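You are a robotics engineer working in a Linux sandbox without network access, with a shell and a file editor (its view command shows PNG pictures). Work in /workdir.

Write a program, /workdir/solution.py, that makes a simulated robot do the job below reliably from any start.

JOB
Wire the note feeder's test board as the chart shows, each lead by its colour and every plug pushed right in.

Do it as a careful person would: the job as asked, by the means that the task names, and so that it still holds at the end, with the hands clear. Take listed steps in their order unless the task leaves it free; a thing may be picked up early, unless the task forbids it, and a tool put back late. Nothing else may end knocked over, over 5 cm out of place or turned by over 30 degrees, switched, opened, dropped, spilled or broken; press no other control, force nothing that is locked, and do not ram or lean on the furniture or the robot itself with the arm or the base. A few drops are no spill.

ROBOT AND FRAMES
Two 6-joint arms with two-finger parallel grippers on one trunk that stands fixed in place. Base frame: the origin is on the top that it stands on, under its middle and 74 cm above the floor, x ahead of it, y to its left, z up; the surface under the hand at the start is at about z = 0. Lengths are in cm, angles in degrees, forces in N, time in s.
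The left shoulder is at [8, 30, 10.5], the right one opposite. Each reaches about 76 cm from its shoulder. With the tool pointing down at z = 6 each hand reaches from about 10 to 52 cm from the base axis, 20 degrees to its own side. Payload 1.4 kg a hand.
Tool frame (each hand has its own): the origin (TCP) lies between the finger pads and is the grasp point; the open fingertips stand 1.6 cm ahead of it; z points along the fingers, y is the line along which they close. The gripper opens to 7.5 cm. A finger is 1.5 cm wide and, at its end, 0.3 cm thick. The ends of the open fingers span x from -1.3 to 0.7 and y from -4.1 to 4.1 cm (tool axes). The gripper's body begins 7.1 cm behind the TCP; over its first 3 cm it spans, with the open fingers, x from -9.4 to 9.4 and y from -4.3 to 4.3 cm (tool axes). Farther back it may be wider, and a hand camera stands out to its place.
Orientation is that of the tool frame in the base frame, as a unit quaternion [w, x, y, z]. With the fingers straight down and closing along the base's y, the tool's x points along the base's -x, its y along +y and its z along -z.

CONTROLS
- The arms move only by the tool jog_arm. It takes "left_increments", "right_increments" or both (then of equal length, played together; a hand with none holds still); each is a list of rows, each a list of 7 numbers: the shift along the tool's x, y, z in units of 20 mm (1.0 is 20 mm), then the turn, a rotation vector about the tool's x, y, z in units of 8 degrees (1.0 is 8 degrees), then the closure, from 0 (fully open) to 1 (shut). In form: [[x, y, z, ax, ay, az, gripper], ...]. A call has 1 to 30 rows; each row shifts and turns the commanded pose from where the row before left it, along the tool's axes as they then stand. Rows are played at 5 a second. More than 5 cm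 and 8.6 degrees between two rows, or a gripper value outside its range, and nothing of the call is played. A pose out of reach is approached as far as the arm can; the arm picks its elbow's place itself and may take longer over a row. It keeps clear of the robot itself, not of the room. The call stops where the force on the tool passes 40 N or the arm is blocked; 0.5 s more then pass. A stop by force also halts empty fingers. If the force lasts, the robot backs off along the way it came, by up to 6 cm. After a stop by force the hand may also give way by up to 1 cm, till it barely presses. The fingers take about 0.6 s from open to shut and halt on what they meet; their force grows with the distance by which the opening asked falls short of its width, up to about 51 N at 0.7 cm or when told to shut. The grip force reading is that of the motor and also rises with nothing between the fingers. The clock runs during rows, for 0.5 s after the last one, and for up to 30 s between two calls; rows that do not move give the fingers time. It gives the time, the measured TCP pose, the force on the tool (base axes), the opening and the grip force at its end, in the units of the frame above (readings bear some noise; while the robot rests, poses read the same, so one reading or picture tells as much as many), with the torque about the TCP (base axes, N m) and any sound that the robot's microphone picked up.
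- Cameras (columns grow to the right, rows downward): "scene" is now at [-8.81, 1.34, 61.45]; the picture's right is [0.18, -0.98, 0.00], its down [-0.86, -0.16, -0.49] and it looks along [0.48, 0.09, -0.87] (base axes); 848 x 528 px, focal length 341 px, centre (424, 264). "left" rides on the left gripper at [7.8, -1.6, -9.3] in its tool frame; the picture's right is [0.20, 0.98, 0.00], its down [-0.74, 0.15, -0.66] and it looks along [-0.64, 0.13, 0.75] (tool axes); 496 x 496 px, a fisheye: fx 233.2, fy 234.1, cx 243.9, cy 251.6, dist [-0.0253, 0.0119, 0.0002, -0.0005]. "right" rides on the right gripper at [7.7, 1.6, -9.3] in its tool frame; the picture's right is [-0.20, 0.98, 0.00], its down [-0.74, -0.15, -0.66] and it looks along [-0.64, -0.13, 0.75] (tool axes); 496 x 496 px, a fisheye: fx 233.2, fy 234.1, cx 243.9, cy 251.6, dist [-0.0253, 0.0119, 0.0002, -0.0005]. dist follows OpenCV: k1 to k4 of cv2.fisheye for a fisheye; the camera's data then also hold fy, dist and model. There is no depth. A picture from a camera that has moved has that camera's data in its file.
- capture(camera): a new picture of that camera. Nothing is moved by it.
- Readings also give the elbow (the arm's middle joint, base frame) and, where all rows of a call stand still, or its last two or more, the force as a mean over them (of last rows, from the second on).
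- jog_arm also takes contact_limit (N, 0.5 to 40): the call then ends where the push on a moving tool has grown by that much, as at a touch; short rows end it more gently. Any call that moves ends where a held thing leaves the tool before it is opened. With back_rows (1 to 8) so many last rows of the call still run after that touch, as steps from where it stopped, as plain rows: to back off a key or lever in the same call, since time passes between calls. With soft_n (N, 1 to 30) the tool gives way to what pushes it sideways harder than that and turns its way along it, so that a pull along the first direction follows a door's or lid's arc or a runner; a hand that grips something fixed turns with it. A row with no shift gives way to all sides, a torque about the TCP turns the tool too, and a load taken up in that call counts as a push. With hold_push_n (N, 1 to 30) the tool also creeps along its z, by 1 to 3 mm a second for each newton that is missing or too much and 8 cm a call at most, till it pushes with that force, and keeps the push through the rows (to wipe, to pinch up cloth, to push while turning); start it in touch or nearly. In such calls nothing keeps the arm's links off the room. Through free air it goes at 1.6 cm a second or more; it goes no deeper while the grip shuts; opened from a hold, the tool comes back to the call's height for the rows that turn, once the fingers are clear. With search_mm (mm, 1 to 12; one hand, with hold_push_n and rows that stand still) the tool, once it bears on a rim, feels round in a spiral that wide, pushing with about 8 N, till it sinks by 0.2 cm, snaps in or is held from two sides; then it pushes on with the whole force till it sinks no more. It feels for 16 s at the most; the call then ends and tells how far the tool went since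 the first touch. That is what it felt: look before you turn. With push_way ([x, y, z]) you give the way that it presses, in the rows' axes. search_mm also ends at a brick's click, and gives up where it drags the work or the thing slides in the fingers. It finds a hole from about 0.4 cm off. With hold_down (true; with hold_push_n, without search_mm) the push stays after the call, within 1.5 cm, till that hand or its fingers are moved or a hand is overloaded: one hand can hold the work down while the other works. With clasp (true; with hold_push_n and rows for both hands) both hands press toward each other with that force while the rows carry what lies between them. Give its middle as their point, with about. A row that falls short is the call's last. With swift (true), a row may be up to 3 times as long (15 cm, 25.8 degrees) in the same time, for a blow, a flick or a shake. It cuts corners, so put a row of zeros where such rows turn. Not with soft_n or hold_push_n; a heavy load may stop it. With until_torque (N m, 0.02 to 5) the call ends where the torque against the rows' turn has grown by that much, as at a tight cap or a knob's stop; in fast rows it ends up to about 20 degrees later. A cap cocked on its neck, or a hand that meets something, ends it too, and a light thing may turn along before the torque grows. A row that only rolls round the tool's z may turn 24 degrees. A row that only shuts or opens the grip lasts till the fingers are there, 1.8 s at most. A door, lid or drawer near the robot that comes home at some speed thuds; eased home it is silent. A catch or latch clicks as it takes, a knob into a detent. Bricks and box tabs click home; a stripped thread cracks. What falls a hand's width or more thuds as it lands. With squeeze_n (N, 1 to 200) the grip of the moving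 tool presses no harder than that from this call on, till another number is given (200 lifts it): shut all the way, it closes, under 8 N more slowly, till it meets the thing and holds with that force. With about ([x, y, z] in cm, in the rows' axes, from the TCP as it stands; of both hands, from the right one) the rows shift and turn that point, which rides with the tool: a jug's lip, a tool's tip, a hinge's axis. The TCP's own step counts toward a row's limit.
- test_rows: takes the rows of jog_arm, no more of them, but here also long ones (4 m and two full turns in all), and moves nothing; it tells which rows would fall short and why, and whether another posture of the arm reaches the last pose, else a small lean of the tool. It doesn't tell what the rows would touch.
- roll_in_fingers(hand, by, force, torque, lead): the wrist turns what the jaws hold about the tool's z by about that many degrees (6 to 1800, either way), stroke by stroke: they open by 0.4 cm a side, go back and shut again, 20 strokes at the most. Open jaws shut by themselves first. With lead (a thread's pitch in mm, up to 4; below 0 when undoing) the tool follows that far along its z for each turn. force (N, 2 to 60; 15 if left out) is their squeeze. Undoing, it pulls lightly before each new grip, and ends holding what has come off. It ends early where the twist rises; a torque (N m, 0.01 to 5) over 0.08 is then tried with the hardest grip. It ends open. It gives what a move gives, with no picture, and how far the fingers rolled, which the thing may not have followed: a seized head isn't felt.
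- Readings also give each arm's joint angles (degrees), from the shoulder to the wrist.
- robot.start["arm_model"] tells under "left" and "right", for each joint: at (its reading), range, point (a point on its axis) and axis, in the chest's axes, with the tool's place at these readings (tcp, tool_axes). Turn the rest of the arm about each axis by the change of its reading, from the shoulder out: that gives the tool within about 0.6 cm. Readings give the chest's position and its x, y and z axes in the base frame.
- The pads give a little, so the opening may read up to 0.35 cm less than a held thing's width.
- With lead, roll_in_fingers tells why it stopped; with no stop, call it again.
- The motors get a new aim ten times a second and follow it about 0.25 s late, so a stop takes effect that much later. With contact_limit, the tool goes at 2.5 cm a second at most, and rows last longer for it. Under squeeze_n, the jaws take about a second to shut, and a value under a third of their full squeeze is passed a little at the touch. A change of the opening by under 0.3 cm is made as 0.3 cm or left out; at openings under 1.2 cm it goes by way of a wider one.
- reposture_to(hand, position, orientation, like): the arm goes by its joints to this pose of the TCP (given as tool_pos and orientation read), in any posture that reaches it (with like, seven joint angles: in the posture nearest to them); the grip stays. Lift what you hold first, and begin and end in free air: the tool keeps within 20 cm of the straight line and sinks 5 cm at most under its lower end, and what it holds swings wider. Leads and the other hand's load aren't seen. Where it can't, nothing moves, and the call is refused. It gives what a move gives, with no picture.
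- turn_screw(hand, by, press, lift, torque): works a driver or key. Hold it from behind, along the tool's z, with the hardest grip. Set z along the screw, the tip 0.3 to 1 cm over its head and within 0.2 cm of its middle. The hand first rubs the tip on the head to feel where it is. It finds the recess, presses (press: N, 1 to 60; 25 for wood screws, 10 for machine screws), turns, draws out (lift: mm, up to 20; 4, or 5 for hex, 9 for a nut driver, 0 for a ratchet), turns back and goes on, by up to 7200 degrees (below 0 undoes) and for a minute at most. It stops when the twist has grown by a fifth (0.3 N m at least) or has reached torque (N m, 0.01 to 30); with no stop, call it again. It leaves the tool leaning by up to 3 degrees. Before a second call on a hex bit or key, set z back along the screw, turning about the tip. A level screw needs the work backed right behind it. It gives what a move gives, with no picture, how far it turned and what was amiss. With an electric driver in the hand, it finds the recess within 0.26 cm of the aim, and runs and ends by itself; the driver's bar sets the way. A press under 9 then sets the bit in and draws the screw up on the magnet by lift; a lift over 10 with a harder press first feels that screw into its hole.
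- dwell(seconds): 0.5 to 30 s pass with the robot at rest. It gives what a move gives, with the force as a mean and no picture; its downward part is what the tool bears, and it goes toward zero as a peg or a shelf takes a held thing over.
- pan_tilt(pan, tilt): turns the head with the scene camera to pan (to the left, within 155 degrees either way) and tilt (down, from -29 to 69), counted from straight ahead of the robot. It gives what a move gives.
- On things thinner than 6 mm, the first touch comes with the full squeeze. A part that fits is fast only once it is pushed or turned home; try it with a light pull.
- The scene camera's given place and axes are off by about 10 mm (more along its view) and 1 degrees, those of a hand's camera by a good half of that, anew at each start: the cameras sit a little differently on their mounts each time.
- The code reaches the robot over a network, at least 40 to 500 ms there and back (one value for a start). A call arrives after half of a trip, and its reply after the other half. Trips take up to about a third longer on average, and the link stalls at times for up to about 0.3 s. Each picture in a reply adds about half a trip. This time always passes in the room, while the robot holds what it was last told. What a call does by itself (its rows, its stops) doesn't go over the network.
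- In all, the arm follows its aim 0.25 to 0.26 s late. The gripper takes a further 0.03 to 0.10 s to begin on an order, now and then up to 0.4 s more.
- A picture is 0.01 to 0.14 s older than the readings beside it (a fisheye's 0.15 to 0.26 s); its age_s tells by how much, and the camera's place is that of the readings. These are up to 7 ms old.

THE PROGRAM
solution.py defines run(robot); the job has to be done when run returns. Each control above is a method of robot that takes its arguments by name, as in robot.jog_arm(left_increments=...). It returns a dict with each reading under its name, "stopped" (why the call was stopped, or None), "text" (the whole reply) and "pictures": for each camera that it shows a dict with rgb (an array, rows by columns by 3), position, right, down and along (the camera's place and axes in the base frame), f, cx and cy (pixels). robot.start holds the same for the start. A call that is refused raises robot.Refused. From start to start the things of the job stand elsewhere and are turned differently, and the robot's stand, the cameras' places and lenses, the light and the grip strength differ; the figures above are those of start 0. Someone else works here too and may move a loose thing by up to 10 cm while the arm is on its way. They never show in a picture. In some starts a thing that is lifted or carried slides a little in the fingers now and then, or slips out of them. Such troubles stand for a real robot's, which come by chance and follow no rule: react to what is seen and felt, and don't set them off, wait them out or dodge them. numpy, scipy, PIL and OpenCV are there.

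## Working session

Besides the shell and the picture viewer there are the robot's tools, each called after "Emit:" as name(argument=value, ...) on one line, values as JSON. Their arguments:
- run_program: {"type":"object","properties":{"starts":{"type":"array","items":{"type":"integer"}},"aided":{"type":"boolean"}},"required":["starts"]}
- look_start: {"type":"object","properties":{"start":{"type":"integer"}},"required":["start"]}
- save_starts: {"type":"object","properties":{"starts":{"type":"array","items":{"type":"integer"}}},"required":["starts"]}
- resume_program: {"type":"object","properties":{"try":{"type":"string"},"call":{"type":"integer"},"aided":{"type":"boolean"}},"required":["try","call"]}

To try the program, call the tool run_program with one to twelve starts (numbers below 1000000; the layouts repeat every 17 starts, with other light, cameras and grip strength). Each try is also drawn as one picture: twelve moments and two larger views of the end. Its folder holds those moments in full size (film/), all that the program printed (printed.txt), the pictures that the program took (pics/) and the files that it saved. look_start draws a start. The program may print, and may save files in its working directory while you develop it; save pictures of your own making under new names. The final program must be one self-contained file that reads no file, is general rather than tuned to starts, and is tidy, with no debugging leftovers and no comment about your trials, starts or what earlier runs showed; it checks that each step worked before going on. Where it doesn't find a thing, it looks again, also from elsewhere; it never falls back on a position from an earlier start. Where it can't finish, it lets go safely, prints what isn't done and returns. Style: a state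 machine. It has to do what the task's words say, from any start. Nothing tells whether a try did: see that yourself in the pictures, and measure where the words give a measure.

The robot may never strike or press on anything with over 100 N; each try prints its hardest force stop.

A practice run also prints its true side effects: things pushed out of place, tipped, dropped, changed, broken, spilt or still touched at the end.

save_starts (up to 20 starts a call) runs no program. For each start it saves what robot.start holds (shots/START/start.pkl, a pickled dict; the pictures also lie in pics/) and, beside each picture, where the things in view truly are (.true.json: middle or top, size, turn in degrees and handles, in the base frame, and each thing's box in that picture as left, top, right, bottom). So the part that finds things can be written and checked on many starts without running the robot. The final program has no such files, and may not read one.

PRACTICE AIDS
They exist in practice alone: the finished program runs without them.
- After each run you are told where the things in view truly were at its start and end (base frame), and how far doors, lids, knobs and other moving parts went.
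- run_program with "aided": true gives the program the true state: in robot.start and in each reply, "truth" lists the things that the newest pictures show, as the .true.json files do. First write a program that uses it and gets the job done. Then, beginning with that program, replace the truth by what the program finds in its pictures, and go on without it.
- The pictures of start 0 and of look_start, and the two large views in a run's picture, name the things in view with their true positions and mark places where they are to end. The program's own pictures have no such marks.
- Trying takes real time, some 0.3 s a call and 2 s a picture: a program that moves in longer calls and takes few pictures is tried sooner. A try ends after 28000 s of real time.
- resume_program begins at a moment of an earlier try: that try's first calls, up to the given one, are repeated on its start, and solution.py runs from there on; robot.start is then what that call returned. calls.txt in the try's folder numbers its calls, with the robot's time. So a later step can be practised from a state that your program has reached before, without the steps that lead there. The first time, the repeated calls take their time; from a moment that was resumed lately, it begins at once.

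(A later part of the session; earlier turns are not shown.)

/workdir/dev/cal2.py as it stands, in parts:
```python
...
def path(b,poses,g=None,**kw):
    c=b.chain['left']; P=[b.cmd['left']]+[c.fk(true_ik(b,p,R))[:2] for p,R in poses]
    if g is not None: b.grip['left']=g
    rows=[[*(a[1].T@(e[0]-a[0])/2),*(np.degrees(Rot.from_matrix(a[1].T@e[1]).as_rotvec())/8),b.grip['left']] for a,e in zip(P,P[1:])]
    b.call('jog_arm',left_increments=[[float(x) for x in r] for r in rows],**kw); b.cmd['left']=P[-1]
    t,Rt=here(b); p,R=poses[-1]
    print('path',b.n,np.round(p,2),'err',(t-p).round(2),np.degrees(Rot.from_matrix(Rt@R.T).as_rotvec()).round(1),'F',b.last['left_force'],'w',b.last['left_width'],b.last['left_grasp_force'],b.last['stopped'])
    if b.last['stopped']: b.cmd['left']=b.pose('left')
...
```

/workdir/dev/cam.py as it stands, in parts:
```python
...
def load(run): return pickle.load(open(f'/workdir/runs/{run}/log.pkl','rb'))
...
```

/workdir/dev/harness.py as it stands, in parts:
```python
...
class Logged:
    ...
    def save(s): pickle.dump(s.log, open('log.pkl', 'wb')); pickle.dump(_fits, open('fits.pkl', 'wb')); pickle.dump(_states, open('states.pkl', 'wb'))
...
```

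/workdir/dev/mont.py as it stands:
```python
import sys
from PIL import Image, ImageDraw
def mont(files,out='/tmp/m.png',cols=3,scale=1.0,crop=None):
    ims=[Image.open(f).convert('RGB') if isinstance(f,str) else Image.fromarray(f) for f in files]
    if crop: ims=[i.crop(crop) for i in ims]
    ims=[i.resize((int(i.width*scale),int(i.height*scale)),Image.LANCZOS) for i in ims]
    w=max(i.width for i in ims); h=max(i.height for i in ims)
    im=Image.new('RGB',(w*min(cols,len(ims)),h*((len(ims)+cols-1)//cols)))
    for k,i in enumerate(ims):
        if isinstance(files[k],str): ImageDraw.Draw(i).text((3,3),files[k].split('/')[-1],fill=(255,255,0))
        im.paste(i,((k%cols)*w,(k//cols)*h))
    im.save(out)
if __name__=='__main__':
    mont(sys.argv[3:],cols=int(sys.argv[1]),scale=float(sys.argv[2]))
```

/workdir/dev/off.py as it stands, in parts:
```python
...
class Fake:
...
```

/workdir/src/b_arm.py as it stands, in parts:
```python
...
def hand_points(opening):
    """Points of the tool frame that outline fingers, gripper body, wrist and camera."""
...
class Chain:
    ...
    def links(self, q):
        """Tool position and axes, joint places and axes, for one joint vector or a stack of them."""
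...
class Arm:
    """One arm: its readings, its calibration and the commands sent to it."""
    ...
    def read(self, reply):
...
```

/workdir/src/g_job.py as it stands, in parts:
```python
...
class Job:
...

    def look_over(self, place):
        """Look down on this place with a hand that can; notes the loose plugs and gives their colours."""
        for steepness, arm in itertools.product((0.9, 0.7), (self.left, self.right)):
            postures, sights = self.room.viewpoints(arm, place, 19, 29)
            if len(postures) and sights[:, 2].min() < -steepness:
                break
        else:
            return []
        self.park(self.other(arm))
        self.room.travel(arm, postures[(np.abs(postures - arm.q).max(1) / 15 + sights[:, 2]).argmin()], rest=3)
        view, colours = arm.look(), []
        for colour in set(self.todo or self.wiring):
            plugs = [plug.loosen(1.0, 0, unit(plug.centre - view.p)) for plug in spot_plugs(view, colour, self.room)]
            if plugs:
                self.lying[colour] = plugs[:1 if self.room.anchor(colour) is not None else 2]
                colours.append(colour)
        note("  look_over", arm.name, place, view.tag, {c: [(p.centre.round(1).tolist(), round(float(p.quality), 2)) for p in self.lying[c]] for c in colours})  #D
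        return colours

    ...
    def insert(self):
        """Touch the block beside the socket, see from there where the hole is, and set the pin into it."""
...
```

```bash
cd /workdir && sed -n '/STATE pick yellow BUTTON IN call 196/,/STATE find yellow SWITCH OUT call 256/p' runs/026_start2/notes.txt | grep -v 'observe\|settle' | cut -c1-170; ls runs/026_start2 runs/026_start2/film; cat > dev/pv.py <<'E'
"""pv.py run calls [-s scale -c cols -k crop]: pictures of these calls"""
import sys,glob,os,pickle,argparse,numpy as np
from PIL import Image, ImageDraw
sys.path.insert(0,'/workdir/dev'); from mont import mont
ap=argparse.ArgumentParser(); ap.add_argument('run'); ap.add_argument('calls'); ap.add_argument('-c',type=int,default=4); ap.add_argument('-s',type=float,default=0.7); ap.add_argument('-k',default=None); ap.add_argument('-g',type=float,default=0.7); ap.add_argument('-m',default='left,right,scene')
a=ap.parse_args(); d=glob.glob(f'/workdir/runs/{a.run}')[0]; log=pickle.load(open(d+'/log.pkl','rb'))
want=set()
for part in a.calls.split(','):
    lo,_,hi=part.partition('-'); want|=set(range(int(lo),int(hi or lo)+1))
ims=[]
for c in a.m.split(','):
    files=sorted(glob.glob(f'{d}/pics/*_{c}.png'),key=lambda f:int(os.path.basename(f).split('_')[0]))
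    calls=[i for i,(n,kw,r) in enumerate(log) if c in r.get('pictures',{})]
    for i,f in zip(calls,files[len(files)-len(calls):]):
        if i in want:
            x=np.array(Image.open(f).convert('RGB'))/255.
            if c!='scene': x=np.rot90(x,2)
            im=Image.fromarray((x**a.g*255).astype(np.uint8))
            if a.k: im=im.crop(eval(a.k))
            ImageDraw.Draw(im).text((3,3),f'{i} {c}',fill=(255,255,0)); ims.append((i,np.array(im)))
ims.sort(key=lambda t:t[0]); mont([x for _,x in ims],cols=a.c,scale=a.s,out='/tmp/m.png'); print([i for i,_ in ims])
E
python3 dev/pv.py 026_start2 195-258 -m left -c 5 -s 0.62
```

```text
STATE pick yellow BUTTON IN call 196 t 396.8
  pick left [36.29  3.87  0.76] [ 0.25 -0.96 -0.13] -1 164.35 cost -0.07
    belief left [36.32  3.89  0.99] [ 0.24 -0.94 -0.24] truth [ 0.12 -0.04  0.05]
    belief left [36.37  3.86  0.89] [ 0.24 -0.94 -0.23] truth [ 0.14  0.01 -0.05]
    down [-0.04  0.   -0.15] [-0.3  0.1  0.7]
    load [-0.82  0.03  0.82] 166.29 -0.0 width 1.12 quality 0.32 0.32
STATE present yellow BUTTON IN call 207 t 413.8
  station [28.9  12.44 19.45] -98.19 [-0.73  0.1   0.68] [ 0.05 -0.32  0.22 -0.37  0.28]
STATE clamp yellow BUTTON IN call 208 t 418.6
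    load [-0.77  0.02  0.76] 165.22 -0.01 width 1.12 quality 0.22 0.23
    left belief [28.88 12.47 19.44] [-0.14 -0.99 -0.02] truth [-0.18 -0.03  0.03]
    right belief [29.   12.44 19.3 ] [-0.12 -0.99 -0.03]
    right belief [28.93 12.46 19.33] [-0.12 -0.99 -0.03]
    clamped 0.2 [ 2.2 -0.3 -0.8] [ 1.3 -1.5  2.3]
STATE regrasp yellow BUTTON IN call 222 t 439.2
    belief left [28.75 12.37 19.3 ] [-0.12 -0.99 -0.04] truth [-0.08 -0.05  0.1 ]
    belief left [28.71 12.36 19.35] [-0.12 -0.99 -0.04] truth [-0.06 -0.09  0.14]
    belief left [28.7  12.31 19.37] [-0.12 -0.99 -0.03] truth [-0.03  0.01  0.16]
    load [0.2  0.01 1.1 ] 62.49 -0.01 width 1.13 quality 0.59 0.59
STATE approach yellow BUTTON IN call 237 t 466.7
  approach 236.76 [-33.08 -12.52 115.69  67.01  62.93 -69.41]
STATE insert yellow SWITCH OUT call 238 t 473.1
    load [0.23 0.01 1.09] 63.66 -0.0 width 1.13 quality 0.29 0.31
    board 0.51 0.19 [-2.28 -1.18  0.  ]
SETBACK insert the board has been moved
STATE recover yellow SWITCH OUT call 240 t 474.2
STATE approach yellow SWITCH OUT call 242 t 477.6
  approach 251.26 [-37.23 -11.37 114.68  64.83  64.98 -63.26]
STATE insert yellow SWITCH OUT call 243 t 479.5
    load [0.23 0.01 1.05] 64.18 -0.01 width 1.13 quality 0.33 0.32
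    board 0.55 0.29 [-2.3  -0.76  0.  ]
SETBACK insert the board has been moved
STATE recover yellow SWITCH OUT call 245 t 480.5
STATE fetch yellow SWITCH OUT call 247 t 484.0
!! stopped stopped in row 3 (left hand): the held thing left the tool; the commanded pose is now the measured one
SETBACK fetch the left arm was stopped on its way
STATE recover yellow SWITCH OUT call 251 t 495.2
STATE find yellow SWITCH OUT call 256 t 506.3
runs/026_start2:
calls.txt
film
film.png
fits.pkl
log.pkl
notes.txt
pics
printed.txt
solution.py
states.pkl

runs/026_start2/film:
00_0s.png
01_51s.png
02_97s.png
03_179s.png
04_291s.png
05_452s.png
06_632s.png
07_876s.png
08_1084s.png
09_1340s.png
10_1568s.png
11_1919s.png
[196, 198, 201, 207, 210, 226, 228, 230, 237, 240, 245, 258]
```

View /tmp/m.png

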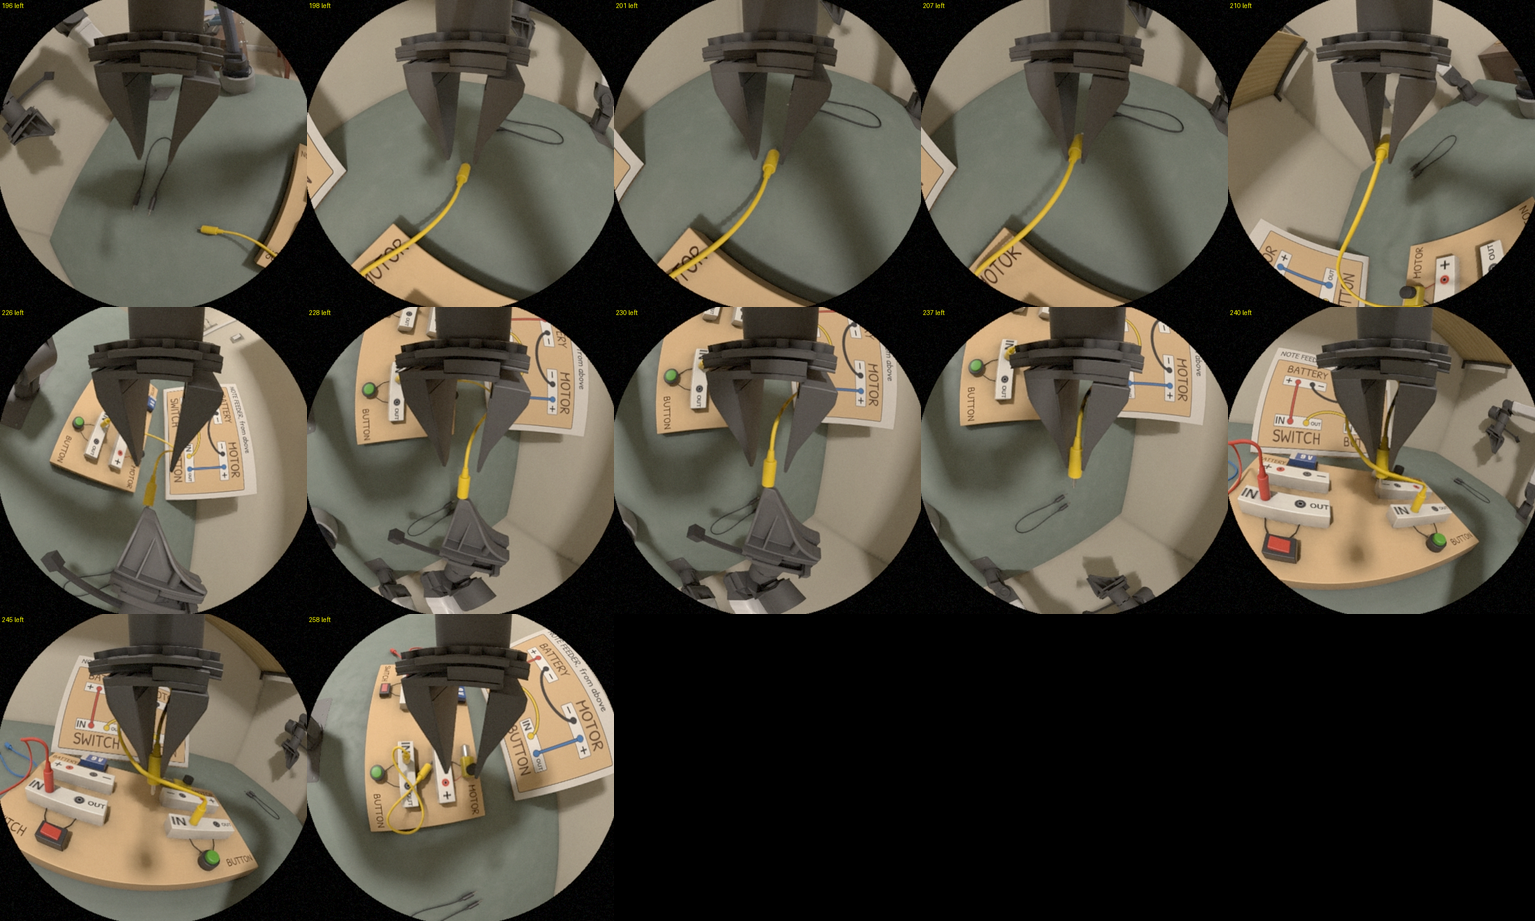

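```bash
cd /workdir && cat > dev/ev.py <<'E'
"""ev.py run [from to]: compact story of a run"""
import sys,re
L=open(f'/workdir/runs/{sys.argv[1]}/notes.txt').read().split('\n'); lo,hi=(int(sys.argv[2]),int(sys.argv[3])) if len(sys.argv)>2 else (0,99999)
out='';call=0
for l in L:
    if l.startswith('STATE'):
        w=l.split(); call=int(w[w.index('call')+1])
        if lo<=call<=hi: out+=('\n' if w[1] in('find','inspect') else '')+f' {w[1]}@{call}'+(f'({w[2]})' if w[1]=='pick' else f'({w[3]} {w[4]})' if w[1] in('insert','check') else '')
    elif lo<=call<=hi:
        if l.startswith('SETBACK'): out+=' [!'+l.split(' ',2)[2][:60]+']'
        elif l.startswith('!!'): out+=' {'+l[3:130]+'}'
        elif l.strip().startswith('peck'): out+='.'
        elif l.strip().startswith('swing'): out+='~'
        elif l.strip().startswith('look_over'): out+='o'
        elif l.strip().startswith('clamped'): out+='c'
print(out)
E
python3 dev/ev.py 026_start0 0 800; python3 dev/ev.py 026_start5 0 440;  python3 dev/ev.py 026_start8
```

```text
 survey@0 calibrate@4 plan@57oo
 find@63o pick@65(red) present@75 clamp@76c regrasp@90 approach@105~ insert@110(SWITCH IN)...... seat@123 check@133(SWITCH IN)
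 find@135o pick@137(yellow) present@149 clamp@150c regrasp@163 approach@179 insert@180(BUTTON IN).. seat@185 check@196(BUTTON IN)
 find@198o pick@200(yellow) present@210 clamp@211c regrasp@226 approach@242 insert@243(SWITCH OUT)......... [!the pin does not enter socket SWITCH OUT] recover@263 approach@266 insert@267(SWITCH OUT).. seat@272 {reach ['left hand out of reach, approached as far as the arm can']} check@281(SWITCH OUT) [!no free way for the left arm] recover@283 {reach ['left hand out of reach, approached as far as the arm can']} [!the left arm was stopped on its way] recover@287
 find@292o pick@295(black) present@307 clamp@308c regrasp@322 approach@339 insert@340(MOTOR -)... seat@347 check@358(MOTOR -)
 find@360oooooo pick@372(black) [!neither hand can get at the black plug] recover@372
 find@377ooooo pick@387(black) [!neither hand can get at the black plug] recover@387
 find@392o pick@394(black) [!neither hand can get at the black plug] recover@394
 find@399o pick@401(black) [!neither hand can get at the black plug] recover@401
 find@406o pick@408(black) [!neither hand can get at the black plug] recover@408
 find@413o pick@415(black) [!neither hand can get at the black plug] recover@415
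 find@420o pick@422(blue) present@433~ clamp@438c regrasp@449 approach@467 insert@468(BUTTON OUT).. seat@473 check@484(BUTTON OUT)
 find@486o pick@488(red) present@498 clamp@499c regrasp@515 approach@531 insert@532(BATTERY +)... seat@539 check@550(BATTERY +)
 find@552o pick@554(blue) present@564 clamp@565c regrasp@579 approach@594 insert@595(MOTOR +)... seat@602 check@613(MOTOR +)
 find@615ooo pick@621(black) [!neither hand can get at the black plug] recover@621
 find@626oo pick@630(black) [!neither hand can get at the black plug] recover@630
 find@635ooooo pick@645(black) [!neither hand can get at the black plug] recover@645
 find@650oo pick@654(black) [!neither hand can get at the black plug] recover@654
 find@659oo pick@663(black) [!neither hand can get at the black plug] recover@663
 find@668ooooo pick@678(black) [!neither hand can get at the black plug] recover@678
 find@683oooooooo [!no free way for the right arm] recover@700
 find@702o pick@704(black) [!neither hand can get at the black plug] recover@704
 find@709oo pick@713(black) [!neither hand can get at the black plug] recover@713
 find@718ooooo pick@728(black) [!the left camera does not show the black plug where it was] recover@730
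 find@735ooo pick@741(black) [!neither hand can get at the black plug] recover@741
 find@746ooo pick@752(black) [!the left camera does not show the black plug where it was] recover@754
 find@759ooo pick@765(black) [!the left camera does not show the black plug where it was] recover@767
 find@772ooooooooooo [!no loose black plug is to be seen] recover@795
 find@800ooo
 survey@0 calibrate@4 plan@57oo
 find@62o pick@64(red) present@74 clamp@75c regrasp@87 approach@102~ insert@107(SWITCH IN).. seat@112 check@123(SWITCH IN)
 find@125o pick@127(yellow) present@139 clamp@140 {stopped stopped in row 15 (right hand): the arm was blocked (forearm on something outside); the commanded pose is now the measu} [!the right arm was stopped on its way] recover@143 {stopped stopped in row 4 (right hand): the arm was blocked; the commanded pose is now the measured one} [!the right arm was stopped on its way] recover@147 {stopped stopped in row 4 (right hand): the arm was blocked (forearm on something outside); the commanded pose is now the measur} [!the right arm was stopped on its way] recover@151 {stopped stopped in row 4 (right hand): the arm was blocked; the commanded pose is now the measured one} [!the right arm was stopped on its way] recover@155 {stopped stopped in row 4 (right hand): the arm was blocked; the commanded pose is now the measured one} [!the right arm was stopped on its way] recover@159 {stopped stopped in row 4 (right hand): the arm was blocked (forearm on something outside); the commanded pose is now the measur} [!the right arm was stopped on its way] recover@163 fetch@168
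 find@172o pick@174(black) [!the left camera does not show the black plug where it was] recover@178
 find@183o pick@185(black) [!the left camera does not show the black plug where it was] recover@190
 find@195o pick@197(black) [!the left camera does not show the black plug where it was] recover@201
 find@206o pick@209(black) [!the left camera does not show the black plug where it was] recover@211
 find@216o pick@219(black) [!the left camera does not show the black plug where it was] recover@223
 find@228o pick@231(black) [!the left camera does not show the black plug where it was] recover@235
 find@240o pick@242(blue) present@252~ clamp@257c regrasp@273 approach@288 insert@289(BUTTON OUT).. seat@294 check@305(BUTTON OUT)
 find@307o pick@309(red) present@319 clamp@320c regrasp@332 approach@347 insert@348(BATTERY +)... seat@355 check@365(BATTERY +)
 find@367o pick@369(blue) present@380 clamp@381 {stopped stopped in row 17 (right hand): the arm was blocked; the commanded pose is now the measured one} [!the right arm was stopped on its way] recover@384 {stopped stopped in row 3 (right hand): the arm was blocked (forearm on something outside); the commanded pose is now the measur} [!the right arm was stopped on its way] recover@388 {stopped stopped in row 3 (right hand): the arm was blocked (forearm on something outside); the commanded pose is now the measur} [!the right arm was stopped on its way] recover@392 {stopped stopped in row 2 (right hand): the arm was blocked (forearm on something outside); the commanded pose is now the measur} [!the right arm was stopped on its way] recover@396 {stopped stopped in row 3 (right hand): the arm was blocked (forearm on something outside); the commanded pose is now the measur} [!the right arm was stopped on its way] recover@400 {stopped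 stopped in row 2 (right hand): the arm was blocked (forearm on something outside); the commanded pose is now the measur} [!the right arm was stopped on its way] recover@404 {stopped stopped in row 3 (right hand): the arm was blocked (forearm on something outside); the commanded pose is now the measur} [!the right arm was stopped on its way] recover@408 {stopped stopped in row 3 (right hand): the arm was blocked (forearm on something outside); the commanded pose is now the measur} [!the right arm was stopped on its way] recover@412 {stopped stopped in row 3 (right hand): the arm was blocked (forearm on something outside); the commanded pose is now the measur} [!the right arm was stopped on its way] recover@416 {stopped stopped in row 3 (right hand): the arm was blocked (forearm on something outside); the commanded pose is now the measur} [!the right arm was stopped on its way] recover@420 {stopped stopped in row 3 (right hand): the arm was blocked (forearm on something outside); the commanded pose is now the measur} [!the right arm was stopped on its way] recover@424 {stopped stopped in row 3 (right hand): the arm was blocked (forearm on something outside); the commanded pose is now the measur} [!the right arm was stopped on its way] recover@428 {stopped stopped in row 3 (right hand): the arm was blocked (forearm on something outside); the commanded pose is now the measur} [!the right arm was stopped on its way] recover@432 {stopped stopped in row 3 (right hand): the arm was blocked (forearm on something outside); the commanded pose is now the measur} [!the right arm was stopped on its way] recover@436 {stopped stopped in row 3 (right hand): the arm was blocked (forearm on something outside); the commanded pose is now the measur} [!the right arm was stopped on its way] recover@440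 {stopped stopped in row 3 (right hand): the arm was blocked (forearm on something outside); the commanded pose is now the measur} [!the right arm was stopped on its way]
 survey@0 calibrate@4 plan@57oo
 find@62o pick@64(red) present@74 clamp@75c regrasp@90 approach@105~ insert@110(SWITCH IN).. seat@115 check@127(SWITCH IN)
 find@129o pick@131(yellow) present@142 clamp@143c regrasp@157 approach@175 insert@176(BUTTON IN).. seat@181 check@191(BUTTON IN) retake@193 seat@203 check@216(BUTTON IN)
 find@218o pick@220(yellow) present@232 clamp@233cc regrasp@251 approach@270 insert@271(SWITCH OUT) [!the board has been moved] recover@273 approach@275 insert@276(SWITCH OUT).. seat@281 check@292(SWITCH OUT)
 find@294o pick@297(black) present@313 clamp@314 [!the right arm cannot reach [40.7 -5.9 18.8]] recover@316 present@318 clamp@319c regrasp@332 [!the left camera does not show the black plug where it was] recover@336 fetch@341
 find@345oo pick@350(black) present@364 clamp@365 [!the right arm cannot reach [40.5 -6.6 17.3]] recover@367 present@369 clamp@370c regrasp@383 approach@403 insert@404(MOTOR -).. seat@409 check@421(MOTOR -)
 find@423o pick@425(black) present@438 clamp@439c regrasp@451 approach@467 insert@468(BATTERY -).. seat@473 check@484(BATTERY -)
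 find@486o pick@488(blue) present@502~ clamp@507c regrasp@518 approach@539 insert@540(BUTTON OUT).. seat@545 check@556(BUTTON OUT)
 find@558o pick@560(red) present@572 clamp@573c regrasp@588 approach@606 insert@607(BATTERY +).. seat@612 check@623(BATTERY +)
 find@625o pick@627(blue) present@637 clamp@638c regrasp@652 approach@670 insert@671(MOTOR +). [!the pin met nothing beside socket MOTOR +] recover@674 approach@677 insert@678(MOTOR +) [!socket MOTOR + is not seen where it was] recover@680 fetch@682
 find@686o pick@688(blue) present@701 clamp@702c regrasp@716 approach@733 insert@734(MOTOR +) [!the board has been moved] recover@736 approach@738 insert@739(MOTOR +).... seat@748 check@760(MOTOR +)
 find@762
 inspect@762 check@762(SWITCH IN)
 find@764
 inspect@764 check@764(BUTTON IN) retake@766 seat@777 check@791(BUTTON IN)
 find@793
 inspect@793 check@793(SWITCH IN) retake@797 seat@806 check@818(SWITCH IN) retake@820 seat@829 check@842(SWITCH IN)
 find@844
 inspect@844 check@844(SWITCH OUT) retake@846 seat@854 check@867(SWITCH OUT) retake@869 seat@880 check@894(SWITCH OUT)
 find@896
 inspect@896 check@896(MOTOR -)
 find@898
 inspect@898 check@898(BATTERY -) retake@902 seat@910 check@923(BATTERY -) retake@925 seat@936 check@950(BATTERY -)
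 find@952
 inspect@952 check@952(MOTOR -)
 find@954
 inspect@954 check@954(BUTTON OUT)
 find@956
 inspect@956 check@956(BATTERY +) retake@958 seat@970 check@983(BATTERY +) retake@985 seat@993 check@1007(BATTERY +)
 find@1009
 inspect@1009 check@1009(MOTOR -)
 find@1011
 inspect@1011 check@1011(BUTTON OUT)
 find@1013
 inspect@1013 check@1013(MOTOR +)
 find@1015
 inspect@1015 check@1015(BUTTON IN)
 find@1017
 inspect@1017 check@1017(SWITCH IN)
 find@1019
 inspect@1019 check@1019(SWITCH OUT)
 find@1021
 inspect@1021 check@1021(BATTERY -)
 find@1023
 inspect@1023
```

```bash
cd /workdir && grep -A12 'STATE present yellow SWITCH IN call 139' runs/026_start5/notes.txt | cut -c1-200; grep -A8 'STATE present blue BATTERY + call 380' runs/026_start5/notes.txt | cut -c1-200; cat > dev/t27.py <<'E'
exec(open('/workdir/dev/off.py').read())
log=pickle.load(open(f'/workdir/runs/{sys.argv[1]}/log.pkl','rb')); h=sys.argv[2]
for i in eval('['+sys.argv[3]+']'):
    n,kw,r=log[i]
    if h+'_tool_pos' in r: print(i,n,[k for k in kw],r[h+'_tool_pos'],r[h+'_joint angles'],'elbow',r[h+'_elbow'],r[h+'_force'],(r['stopped'] or '')[:40])
E
cd dev; python3 t27.py 026_start5 right '*range(143,150),384,385,386,387,388'; python3 t27.py 026_start5 left '143,384'
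```

```text
STATE present yellow SWITCH IN call 139 t 257.4
  station [25.31  6.78 20.51] -107.73 [-0.71  0.23  0.67] [-0.08  0.14  0.25 -0.05  0.37]
STATE clamp yellow SWITCH IN call 140 t 262.4
    observe 142 yellow [0.74 0.7  0.72] 21 [ 0.01 -0.12 -0.05] [-1.14  0.36 -1.31]
    observe 142 yellow [0.75 0.71 0.72] 21 [ 0.1  -0.36 -0.14] [-2.21  0.7  -3.24]
    load [-0.95 -0.01  1.11] 170.82 0.0 width 1.09 quality 0.35 0.36
    left belief [25.24  6.71 20.44] [-0.32 -0.95  0.02] truth [-0.27  0.23 -0.06]
!! stopped stopped in row 15 (right hand): the arm was blocked (forearm on something outside); the commanded pose is now the measured one
SETBACK clamp the right arm was stopped on its way
STATE recover yellow SWITCH IN call 143 t 267.3
!! stopped stopped in row 4 (right hand): the arm was blocked; the commanded pose is now the measured one
SETBACK recover the right arm was stopped on its way
STATE recover yellow SWITCH IN call 147 t 271.9
STATE present blue BATTERY + call 380 t 691.5
  station [23.31 10.39 19.82] -107.82 [-0.72  0.23  0.65] [-0.2  -0.05  0.41 -0.22  0.52]
STATE clamp blue BATTERY + call 381 t 695.4
    observe 383 blue [0.67 0.64 0.56] 21 [ 0.04 -0.01 -0.02] [-0.03 -0.   -2.43]
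    observe 383 blue [0.68 0.65 0.59] 23 [ 0.17 -0.39 -0.17] [-3.01  0.91 -7.99]
    load [-0.95  0.    0.94] 166.67 -0.02 width 1.12 quality 0.25 0.3
    left belief [23.26 10.42 19.85] [-0.31 -0.95 -0.01] truth [-0.33  0.29 -0.05]
!! stopped stopped in row 17 (right hand): the arm was blocked; the commanded pose is now the measured one
SETBACK clamp the right arm was stopped on its way
143 jog_arm ['right_increments'] [28.23, -4.59, 18.8] [36.3, -35.2, 0.0, 156.7, -26.1, 73.4, 37.5] elbow [-4.7, -37.8, 32.11] [0.2, -0.3, -1.1] stopped in row 15 (right hand): the arm 
144 jog_arm ['left_increments'] [28.22, -4.58, 18.8] [36.3, -35.2, 0.0, 156.7, -26.1, 73.4, 37.5] elbow [-4.7, -37.8, 32.11] [0.5, -0.8, -0.6] 
145 jog_arm ['right_increments'] [28.22, -4.57, 18.8] [36.3, -35.2, 0.0, 156.7, -26.1, 73.4, 37.5] elbow [-4.7, -37.8, 32.11] [0.8, -1.2, -0.1] 
146 jog_arm ['right_increments'] [28.2, -4.62, 18.75] [36.2, -35.2, 0.0, 156.7, -25.9, 73.2, 37.5] elbow [-4.7, -37.8, 32.11] [0.5, -0.8, -0.9] 
147 jog_arm ['right_increments'] [27.58, -5.61, 16.48] [34.6, -36.4, 0.0, 158.1, -21.0, 71.4, 37.5] elbow [-5.3, -37.79, 31.7] [2.2, -0.6, 1.0] stopped in row 4 (right hand): the arm w
148 jog_arm ['left_increments'] [27.61, -5.64, 16.46] [34.4, -36.4, 0.0, 158.1, -21.0, 71.3, 37.5] elbow [-5.3, -37.69, 31.7] [1.6, 0.7, -0.9] 
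149 jog_arm ['right_increments'] [27.61, -5.64, 16.46] [34.4, -36.4, 0.0, 158.1, -21.0, 71.3, 37.5] elbow [-5.3, -37.69, 31.7] [1.2, 1.2, -0.4] 
384 jog_arm ['right_increments'] [20.8, 0.6, 18.72] [56.2, -29.2, 0.0, 167.7, -55.6, 83.2, 39.6] elbow [-0.1, -38.99, 33.51] [-0.4, 0.2, 0.1] stopped in row 17 (right hand): the arm 
385 jog_arm ['left_increments'] [20.79, 0.6, 18.72] [56.2, -29.2, 0.0, 167.7, -55.6, 83.2, 39.6] elbow [-0.1, -38.99, 33.51] [0.1, 0.5, -1.3] 
386 jog_arm ['right_increments'] [20.79, 0.6, 18.73] [56.2, -29.2, 0.0, 167.7, -55.6, 83.2, 39.6] elbow [-0.1, -38.99, 33.51] [1.0, -0.6, -1.2] 
387 jog_arm ['right_increments'] [20.77, 0.61, 18.73] [56.3, -29.2, 0.0, 167.7, -55.6, 83.3, 39.6] elbow [0.0, -39.01, 33.51] [0.3, -0.7, -1.2] 
388 jog_arm ['right_increments'] [20.75, 0.38, 17.2] [56.0, -29.0, 0.0, 168.5, -53.6, 83.2, 39.7] elbow [-0.0, -39.0, 33.6] [0.7, 1.2, -2.8] stopped in row 3 (right hand): the arm w
143 jog_arm ['right_increments'] [25.26, 8.31, 21.45] [71.2, -25.9, 0.0, 120.5, 43.5, 119.8, -51.0] elbow [2.9, 39.0, 34.19] [-0.9, -0.1, -0.6] stopped in row 15 (right hand): the arm 
384 jog_arm ['right_increments'] [23.41, 11.98, 20.64] [72.5, -38.6, 0.0, 129.2, 44.5, 119.3, -51.7] elbow [1.6, 43.79, 31.09] [-0.1, -0.3, 0.1] stopped in row 17 (right hand): the arm 
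```

View /workdir/runs/026_start5/film.png

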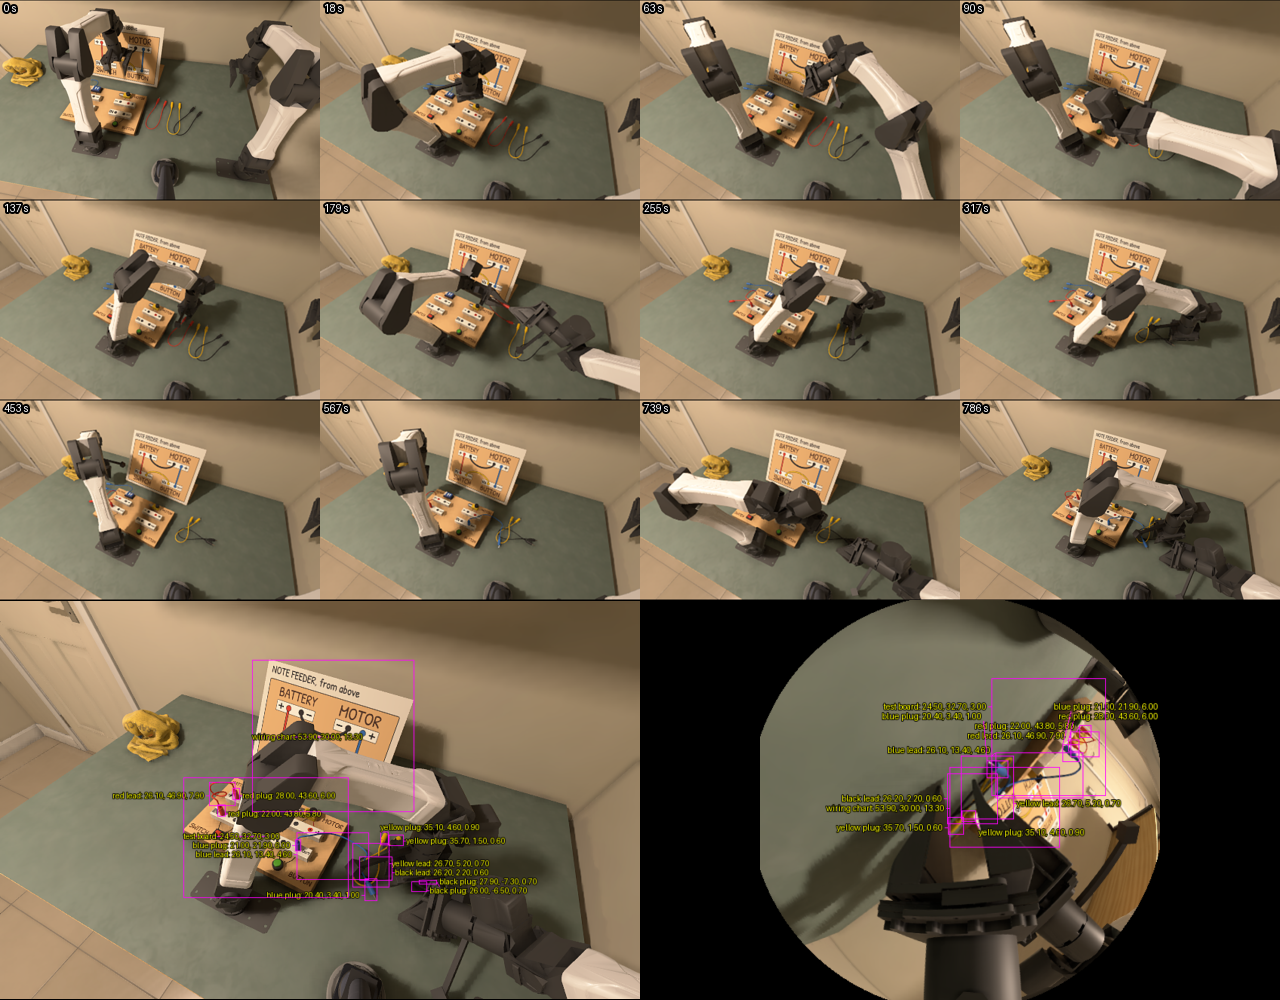

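```bash
cd /workdir && cat > dev/seats.py <<'E'
import sys,re
for run in sys.argv[1:]:
    L=open(f'/workdir/runs/{run}/notes.txt').read().replace('array','').split('\n'); out=''
    for l in L:
        s=l.strip(); n=[float(x) for x in re.findall(r'-?\d+\.?\d*',s.replace('- ','').replace('+ ',''))] if s else []
        if l.startswith('STATE seat'): w=l.split(); out+=f'\n{run[-7:]} {w[2][:3]} {w[3][:3]}{w[4]} @{w[6]}:'
        elif s.startswith('push'): out+=f' {-n[3]:.2f}/{n[6]:.0f}'+('' if 'True' in s else '!')
        elif s.startswith('eased'): out+=f' E{-n[2]:.2f}'
        elif s.startswith('check'):
            out+= ' |none' if 'None truth' in s else f' |gap{n[3]:.2f} q{n[4]:.2f}'
            if not s.endswith('None'): out+=f' T{n[-2]:.1f}'
    print(out)
E
python3 dev/seats.py 026_start0 026_start5 026_start2; python3 dev/seats.py 026_start8 | head -14
```

```text
_start0 red SWIIN @123: 0.66/8 0.84/11 1.04/15 1.13/20 1.54/20 1.74/23 1.77/26 E1.32 |gap-0.01 q64.00 T-1.4
_start0 yel BUTIN @185: 0.91/7 1.30/10 1.55/15 1.59/18 1.59/20 1.68/21 1.79/23 1.83/26 E1.40 |gap0.07 q64.00 T-1.4
_start0 yel SWIOUT @272: 0.76/5 0.99/12 1.02/14 1.22/15 1.49/18 1.49/18! E1.49 |none T-1.4
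_start0 bla MOT- @347: 0.81/10 0.95/14 1.14/15 1.29/21 1.41/20 1.56/23 1.57/25 1.61/27 E1.19 |gap-0.06 q64.00 T-1.2
_start0 blu BUTOUT @473: 0.78/9 1.06/11 1.48/12 1.57/18 1.59/20 1.79/21 1.81/24 1.84/30 E1.43 |gap-0.03 q64.00 T-1.4
_start0 red BAT+ @539: 0.80/7 0.99/11 1.40/14 1.45/18 1.55/20 1.75/21 1.84/24 1.88/27 E1.41 |gap-0.05 q64.00 T-1.4
_start0 blu MOT+ @602: 0.75/8 0.90/12 1.11/15 1.47/16 1.66/21 1.84/23 1.90/24 1.94/29 E1.38 |gap0.04 q64.00 T-1.4

_start5 red SWIIN @112: 0.73/7 0.93/13 1.18/14 1.51/19 1.64/20 1.80/22 1.83/24 1.84/28 E1.36 |gap-0.01 q64.00 T-1.3
_start5 blu BUTOUT @294: 0.72/10 0.90/15 1.06/17 1.14/20 1.35/24 1.55/23 1.59/25 1.62/28 E1.23 |gap0.02 q64.00 T-1.2
_start5 red BAT+ @355: 0.70/7 0.83/13 0.89/16 1.01/20 1.23/22 1.63/23 1.68/26 E1.20 |gap-0.04 q64.00 T-1.2

_start2 red SWIIN @120: 0.77/8 0.90/12 1.14/13 1.49/17 1.50/19 1.77/21 1.93/24 1.94/27 E1.43 |gap-0.06 q64.00 T-1.4
_start2 yel BUTIN @181: 0.71/8 0.91/14 1.22/14 1.53/17 1.60/19 1.73/21 1.83/25 1.86/26 E1.36 |gap-0.03 q64.00 T-1.4
_start2 blu BUTOUT @456: 0.66/10 0.82/13 0.90/18 1.01/19 1.27/20 1.62/23 1.66/26 E0.95 |gap0.38 q64.00 T-1.0
_start2 blu BUTOUT @480: 1.12/11 1.18/13 1.23/18 1.52/18 1.72/21 1.95/23 2.02/26 2.03/28 2.14/29 2.32/31 E1.56 |gap0.01 q64.00 T-1.4
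_start2 red BAT+ @549: 0.79/8 0.88/11 1.06/15 1.46/16 1.65/21 1.74/23 1.96/24 2.01/26 E1.37 |gap0.05 q64.00 T-1.4
_start2 blu MOT+ @610: 0.55/7 0.86/11 0.98/15 1.10/18 1.52/19 1.68/22 1.81/24 2.12/27 E1.39 |gap0.01 q64.00 T-1.4
_start2 bla MOT- @725: 0.75/8 0.94/12 1.14/16 1.47/17 1.58/20 1.75/20 1.94/24 2.09/27 E1.40 |gap-0.02 q64.00 T-1.4

_start8 red SWIIN @115: 0.80/6 1.02/10 1.44/13 1.51/16 1.53/20 1.67/21 1.89/23 1.99/24 2.01/27 E1.43 |gap0.05 q64.00 T-1.4
_start8 yel BUTIN @181: 0.71/9 0.84/15 0.95/16 1.14/18 1.34/22 1.58/24 1.61/26 E1.05 |gap0.33 q64.00 T-1.0
_start8 yel BUTIN @203: 1.12/11 1.23/13 1.27/16 1.44/17 1.70/19 1.94/21 2.10/22 2.11/25 2.14/28 2.17/31 E1.53 |gap-0.01 q64.00 T-1.4
_start8 yel SWIOUT @281: 0.83/7 1.00/11 1.41/12 1.55/20 1.58/21 1.70/22 1.96/23 2.06/26 E1.44 |gap-0.01 q64.00 T-1.4
_start8 bla MOT- @409: 0.78/6 1.03/11 1.07/16 1.19/18 1.48/19 1.58/20 1.99/23 2.19/24 2.26/28 E1.43 |gap0.01 q64.00 T-1.4
_start8 bla BAT- @473: 0.81/7 1.02/15 1.16/17 1.44/16 1.61/21 1.71/22 1.98/23 2.18/26 E1.45 |gap0.02 q64.00 T-1.4
_start8 blu BUTOUT @545: 0.82/7 0.98/14 1.18/16 1.57/18 1.80/20 2.02/20 2.16/24 2.23/27 E1.45 |gap-0.05 q64.00 T-1.4
_start8 red BAT+ @612: 0.75/8 0.89/12 1.10/15 1.20/18 1.40/21 1.60/23 1.97/25 2.05/27 E1.30 |gap-0.15 q64.00 T-1.2
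_start8 blu MOT+ @748: 0.69/6 0.89/10 1.01/14 1.17/16 1.39/19 1.72/21 1.93/24 2.27/24 2.39/27 E1.43 |gap0.01 q64.00 T-1.4 |gap0.13 q64.00 T-1.4 |gap0.54 q64.00 T-1.4
_start8 yel BUTIN @777: 1.27/10 1.32/14 1.34/17 1.49/17 1.60/21 1.76/22 2.04/24 2.09/27 2.17/30 2.17/33 2.22/35 E1.32 |gap0.09 q64.00 T-1.4 |none T-1.4 |gap0.54 q64.00 T-1.4
_start8 red SWIIN @806: 1.07/10 1.10/15 1.23/17 1.40/20 1.52/21 1.71/23 1.75/25 1.81/28 1.88/32 E1.10 |gap0.42 q64.00 T-1.4
_start8 red SWIIN @829: 1.13/10 1.16/14 1.17/16 1.39/18 1.57/22 1.76/22 1.80/25 1.82/29 1.88/31 1.90/34 E1.11 |gap0.45 q64.00 T-1.4 |gap0.41 q64.00 T-1.4
_start8 yel SWIOUT @854: 1.24/11 1.28/14 1.35/17 1.62/18 1.87/21 1.90/20 1.95/24 2.03/27 2.04/30 2.11/30 E1.29 |gap0.46 q64.00 T-1.4
```

```bash
cd /workdir/dev && python3 t27.py 026_start0 left '*range(277,293)' | cut -c1-190; python3 - <<'E'
import pickle
log=pickle.load(open('/workdir/runs/026_start0/log.pkl','rb'))
for i in (278,287): print({k:v for k,v in log[i][2].items() if 'reach' in k}, [[round(x,2) for x in r] for r in log[i][1]['left_increments']][:3])
print(log[0][2]['arm_model']['left']['range'])
E
sed -n '/STATE approach yellow BUTTON IN call 242/,/STATE seat/p' ../runs/026_start0/notes.txt | grep -v 'observe\|settle' | sed 's/array//' | cut -c1-150
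```

```text
277 jog_arm ['left_increments'] [20.84, 35.81, 6.89] [-34.8, -36.9, 0.0, 142.9, 57.4, 65.9, -50.5] elbow [-5.41, 22.09, 31.58] [-0.2, -0.9, 18.1] 
278 jog_arm ['left_increments'] [20.84, 35.81, 6.89] [-34.8, -36.9, 0.0, 142.9, 57.4, 65.9, -50.5] elbow [-5.41, 22.09, 31.58] [1.4, -0.2, 18.3] 
279 jog_arm ['left_increments'] [20.84, 35.81, 6.89] [-34.8, -36.9, 0.0, 142.9, 57.4, 65.9, -50.5] elbow [-5.41, 22.09, 31.58] [0.6, -1.4, 17.6] 
280 jog_arm ['left_increments'] [20.27, 35.68, 6.19] [-34.7, -36.9, 0.0, 144.1, 57.5, 66.7, -50.5] elbow [-5.41, 22.09, 31.58] [-2.4, -0.5, 14.6] 
281 jog_arm ['left_increments'] [15.99, 34.92, 7.71] [-40.6, -37.6, 0.0, 140.0, 72.8, 68.1, -57.1] elbow [-4.69, 20.83, 31.4] [0.6, -0.8, -1.6] 
282 jog_arm ['left_increments'] [15.97, 34.96, 7.69] [-40.6, -37.5, 0.0, 140.0, 72.7, 68.3, -57.0] elbow [-4.69, 20.83, 31.4] [-0.6, -1.5, -1.1] 
284 jog_arm ['left_increments'] [15.97, 34.97, 7.7] [-40.6, -37.5, 0.0, 140.0, 72.7, 68.3, -57.0] elbow [-4.69, 20.83, 31.4] [0.8, -1.7, -1.5] 
285 jog_arm ['right_increments'] [15.97, 34.97, 7.71] [-40.6, -37.5, 0.0, 140.0, 72.7, 68.3, -57.0] elbow [-4.69, 20.83, 31.4] [0.2, -2.0, -1.3] 
286 jog_arm ['left_increments'] [15.98, 34.97, 7.7] [-40.6, -37.5, 0.0, 139.9, 72.7, 68.3, -57.0] elbow [-4.69, 20.83, 31.4] [0.7, -2.1, -1.9] 
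287 jog_arm ['left_increments'] [14.46, 34.75, 7.7] [-41.8, -37.0, 0.0, 139.7, 76.2, 70.2, -58.4] elbow [-4.31, 20.68, 31.61] [-1.0, 0.4, 0.2] 
288 jog_arm ['left_increments'] [14.45, 34.75, 7.69] [-41.9, -36.9, 0.0, 139.7, 76.2, 70.2, -58.4] elbow [-4.3, 20.81, 31.59] [-0.8, -0.2, -0.3] 
289 jog_arm ['right_increments'] [14.45, 34.75, 7.69] [-41.9, -36.9, 0.0, 139.7, 76.2, 70.2, -58.4] elbow [-4.3, 20.81, 31.59] [0.3, -0.3, -0.9] 
290 jog_arm ['left_increments'] [14.46, 34.75, 7.7] [-41.9, -36.9, 0.0, 139.7, 76.2, 70.2, -58.4] elbow [-4.3, 20.81, 31.59] [-0.5, 0.2, -1.5] 
291 jog_arm ['left_increments'] [13.6, 35.32, 11.44] [-46.9, -35.4, 0.0, 130.6, 86.3, 70.2, -63.9] elbow [-3.1, 20.3, 32.0] [-0.7, -0.6, -2.6] 
292 jog_arm ['left_increments'] [22.85, 54.11, 17.0] [-55.1, 8.2, 0.0, 84.6, 79.5, 90.2, 0.9] elbow [9.28, 34.7, 36.6] [-1.7, -3.5, -2.2] 
{'left hand out of reach, approached as far as the arm can': "row 1 (row 1: the arm would meet the robot's body; short by 0.4 cm and 1.0 degrees)"} [[0.16, -0.09, 0.05, 0.05, 0.09, -0.03, 1.0], [0.16, -0.09, 0.05, 0.05, 0.09, -0.03, 1.0], [0.0, 0.0, 0.0, 0.0, 0.0, 0.0, 1.0]]
{'left hand out of reach, approached as far as the arm can': "row 2 (row 2: the arm would meet the robot's body; short by 0.7 cm and 2.0 degrees)"} [[0.46, -0.29, -0.1, 0.18, 0.3, -0.13, 0.68], [0.46, -0.3, -0.1, 0.19, 0.3, -0.13, 0.68], [0.45, -0.31, -0.1, 0.2, 0.3, -0.12, 0.68]]
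[[-148.0, 173.0], [-88.0, 118.0], [0.0, 0.0], [2.0, 175.0], [-88.0, 88.0], [2.0, 178.0], [-118.0, 118.0]]
STATE approach yellow BUTTON IN call 242 t 409.2
  approach 241.4 [-33.79 -32.13 127.79  71.95  64.3  -60.54]
STATE insert yellow SWITCH OUT call 243 t 415.9
    load [0.31 0.01 1.09] 63.07 -0.01 width 1.1 quality 0.35 0.36
    board 0.52 0.52 [ 0.01 -0.6   0.  ]
    hole [ 0.01  0.02 -0.  ]
    peck [ 0.35 -0.81  0.  ] depth -0.03 [-2.7 -0.4 11.8] truth (([0.25, 0.08, 3.7 ]), 2)
    miss [ 0.19 -0.8   0.  ] True tilt [-1.65  2.51] truth (([1.14, 0.6 , 0.  ]), 1)
    peck [ 0.16 -0.01  0.  ] depth 0.01 [-0.9 -0.2 10.2] truth (([1.14, 0.6 , 0.  ]), 1)
    miss [-0.22 -0.58  0.  ] True tilt [-0.14 -2.95] truth (([0.64, 0.39, 0.  ]), 4)
    peck [0.28 0.31 0.  ] depth 0.02 [-1.2 -1.6  7.6] truth (([0.64, 0.39, 0.  ]), 4)
    miss [-0.15 -0.26  0.  ] True tilt [-2.48 -1.41] truth (([0.34, 0.48, 0.  ]), 4)
    peck [0.27 0.5  0.  ] depth 0.02 [-1.1  0.9 11.6] truth (([0.34, 0.48, 0.  ]), 4)
    miss [-0.26 -0.05  0.  ] True tilt [-3.05 -1.09] truth (([0.14, 0.38, 0.  ]), 4)
    peck [0.55 0.46 0.  ] depth 0.03 [-1.6  2.3 10.3] truth (([0.14, 0.38, 0.  ]), 4)
    miss [ 0.23 -0.08  0.  ] True tilt [-1.6  -1.45] truth (([0.14, 0.78, 0.  ]), 3)
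    peck [0.2  0.61 0.  ] depth -0.0 [-1.4  0.7 10.6] truth (([0.14, 0.78, 0.  ]), 3)
    miss [-0.11  0.07  0.  ] True tilt [-0.73 -1.33] truth (([0.04, 0.38, 0.  ]), 3)
    peck [0.38 0.62 0.  ] depth 0.0 [-1.1 -0.1 10.4] truth (([0.04, 0.38, 0.  ]), 3)
    miss [-0.09  0.21  0.  ] True tilt [-2.71 -0.03] truth (([-0.06,  0.48,  0.  ]), 3)
    peck [0.37 0.37 0.  ] depth 0.02 [-2.2  2.  11.7] truth (([-0.06,  0.48,  0.  ]), 3)
    miss [-0.   -0.03  0.  ] True tilt [-2.28  0.03] truth (([0.24, 0.58, 0.  ]), 3)
    peck [0.57 0.35 0.  ] depth 0.04 [-1.1  0.7  9.2] truth (([0.24, 0.58, 0.  ]), 3)
    miss [ 0.3  -0.05  0.  ] True tilt [-0.85 -0.55] truth (([0.24, 0.78, 0.  ]), 3)
SETBACK insert the pin does not enter socket SWITCH OUT
STATE recover yellow SWITCH OUT call 263 t 455.9
STATE approach yellow SWITCH OUT call 266 t 459.2
  approach 251.4 [-34.26 -34.04 129.06  69.14  64.79 -49.8 ]
STATE insert yellow SWITCH OUT call 267 t 461.7
    load [0.33 0.   0.98] 60.11 -0.02 width 1.1 quality 0.36 0.4
    board 0.5 0.49 [ 0.01 -0.6   0.  ]
    hole [-0.03  0.04 -0.  ]
    peck [ 0.37 -0.81  0.  ] depth -0.05 [-0.1 -1.7  6.5] truth (([0.45, 0.29, 3.9 ]), 2)
    miss [ 0.54 -0.81  0.  ] True tilt [1.2  0.98] truth (([0.84, 0.79, 0.  ]), 3)
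    peck [-0.17 -0.    0.  ] depth 0.36 [-1.4  1.4  4.3] truth (([0.84, 0.79, 0.  ]), 3)
STATE seat yellow SWITCH OUT call 272 t 471.3
```

```bash
cd /workdir/dev && cat > t28.py <<'E'
exec(open('/workdir/dev/off.py').read())
for run,h,calls in (('026_start5','right',(143,147,384,388)),('026_start0','left',(278,287,291))):
    log=pickle.load(open(f'/workdir/runs/{run}/log.pkl','rb')); a=Arm(Fake(log[0][2]),h)
    for i in calls:
        a.read(log[i][2]); p,R,pts,ax=a.chain.links(a.reading); b=a.base
        rz=lambda x:np.array([np.linalg.norm((x-b)[:2]),x[2]])
        o=p+hand_points(2.0)@R.T; d=np.linalg.norm((o-b)[:,:2],axis=1)
        print(run,i,np.degrees(a.reading).round(),[tuple(rz(x).round(1).tolist()) for x in pts],'tcp',rz(p),'nearest hand',rz(o[d.argmin()]),hand_points(2.0)[d.argmin()])
print(a.chain.points, a.chain.axes, a.chain.tcp, np.degrees(a.chain.home))
E
python3 t28.py; cd ..; python3 - <<'E'
from PIL import Image
a=Image.open('/workdir/runs/026_start5/film/11_786s.png'); b=Image.open('/workdir/runs/026_start5/film/00_0s.png'); print(a.size)
w,h=a.size; im=Image.new('RGB',(1500,750)); im.paste(a.crop((w//2,h//3,w,h)).resize((750,623)),(0,0)); im.paste(b.crop((w//2,h//3,w,h)).resize((750,623)),(750,0)); im.crop((0,0,1500,623)).save('/tmp/m.png')
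E
```

```text
(640, 400)Traceback (most recent call last):
  File "/workdir/dev/t28.py", line 3, in <module>
    log=pickle.load(open(f'/workdir/runs/{run}/log.pkl','rb')); a=Arm(Fake(log[0][2]),h)
                                                                  ~~~^^^^^^^^^^^^^^^^^^^
  File "/workdir/src/b_arm.py", line 111, in __init__
    camera = View(start["pictures"][name])
  File "/workdir/src/c_view.py", line 7, in __init__
    self.rgb = picture["rgb"]
               ~~~~~~~^^^^^^^
KeyError: 'rgb'
```

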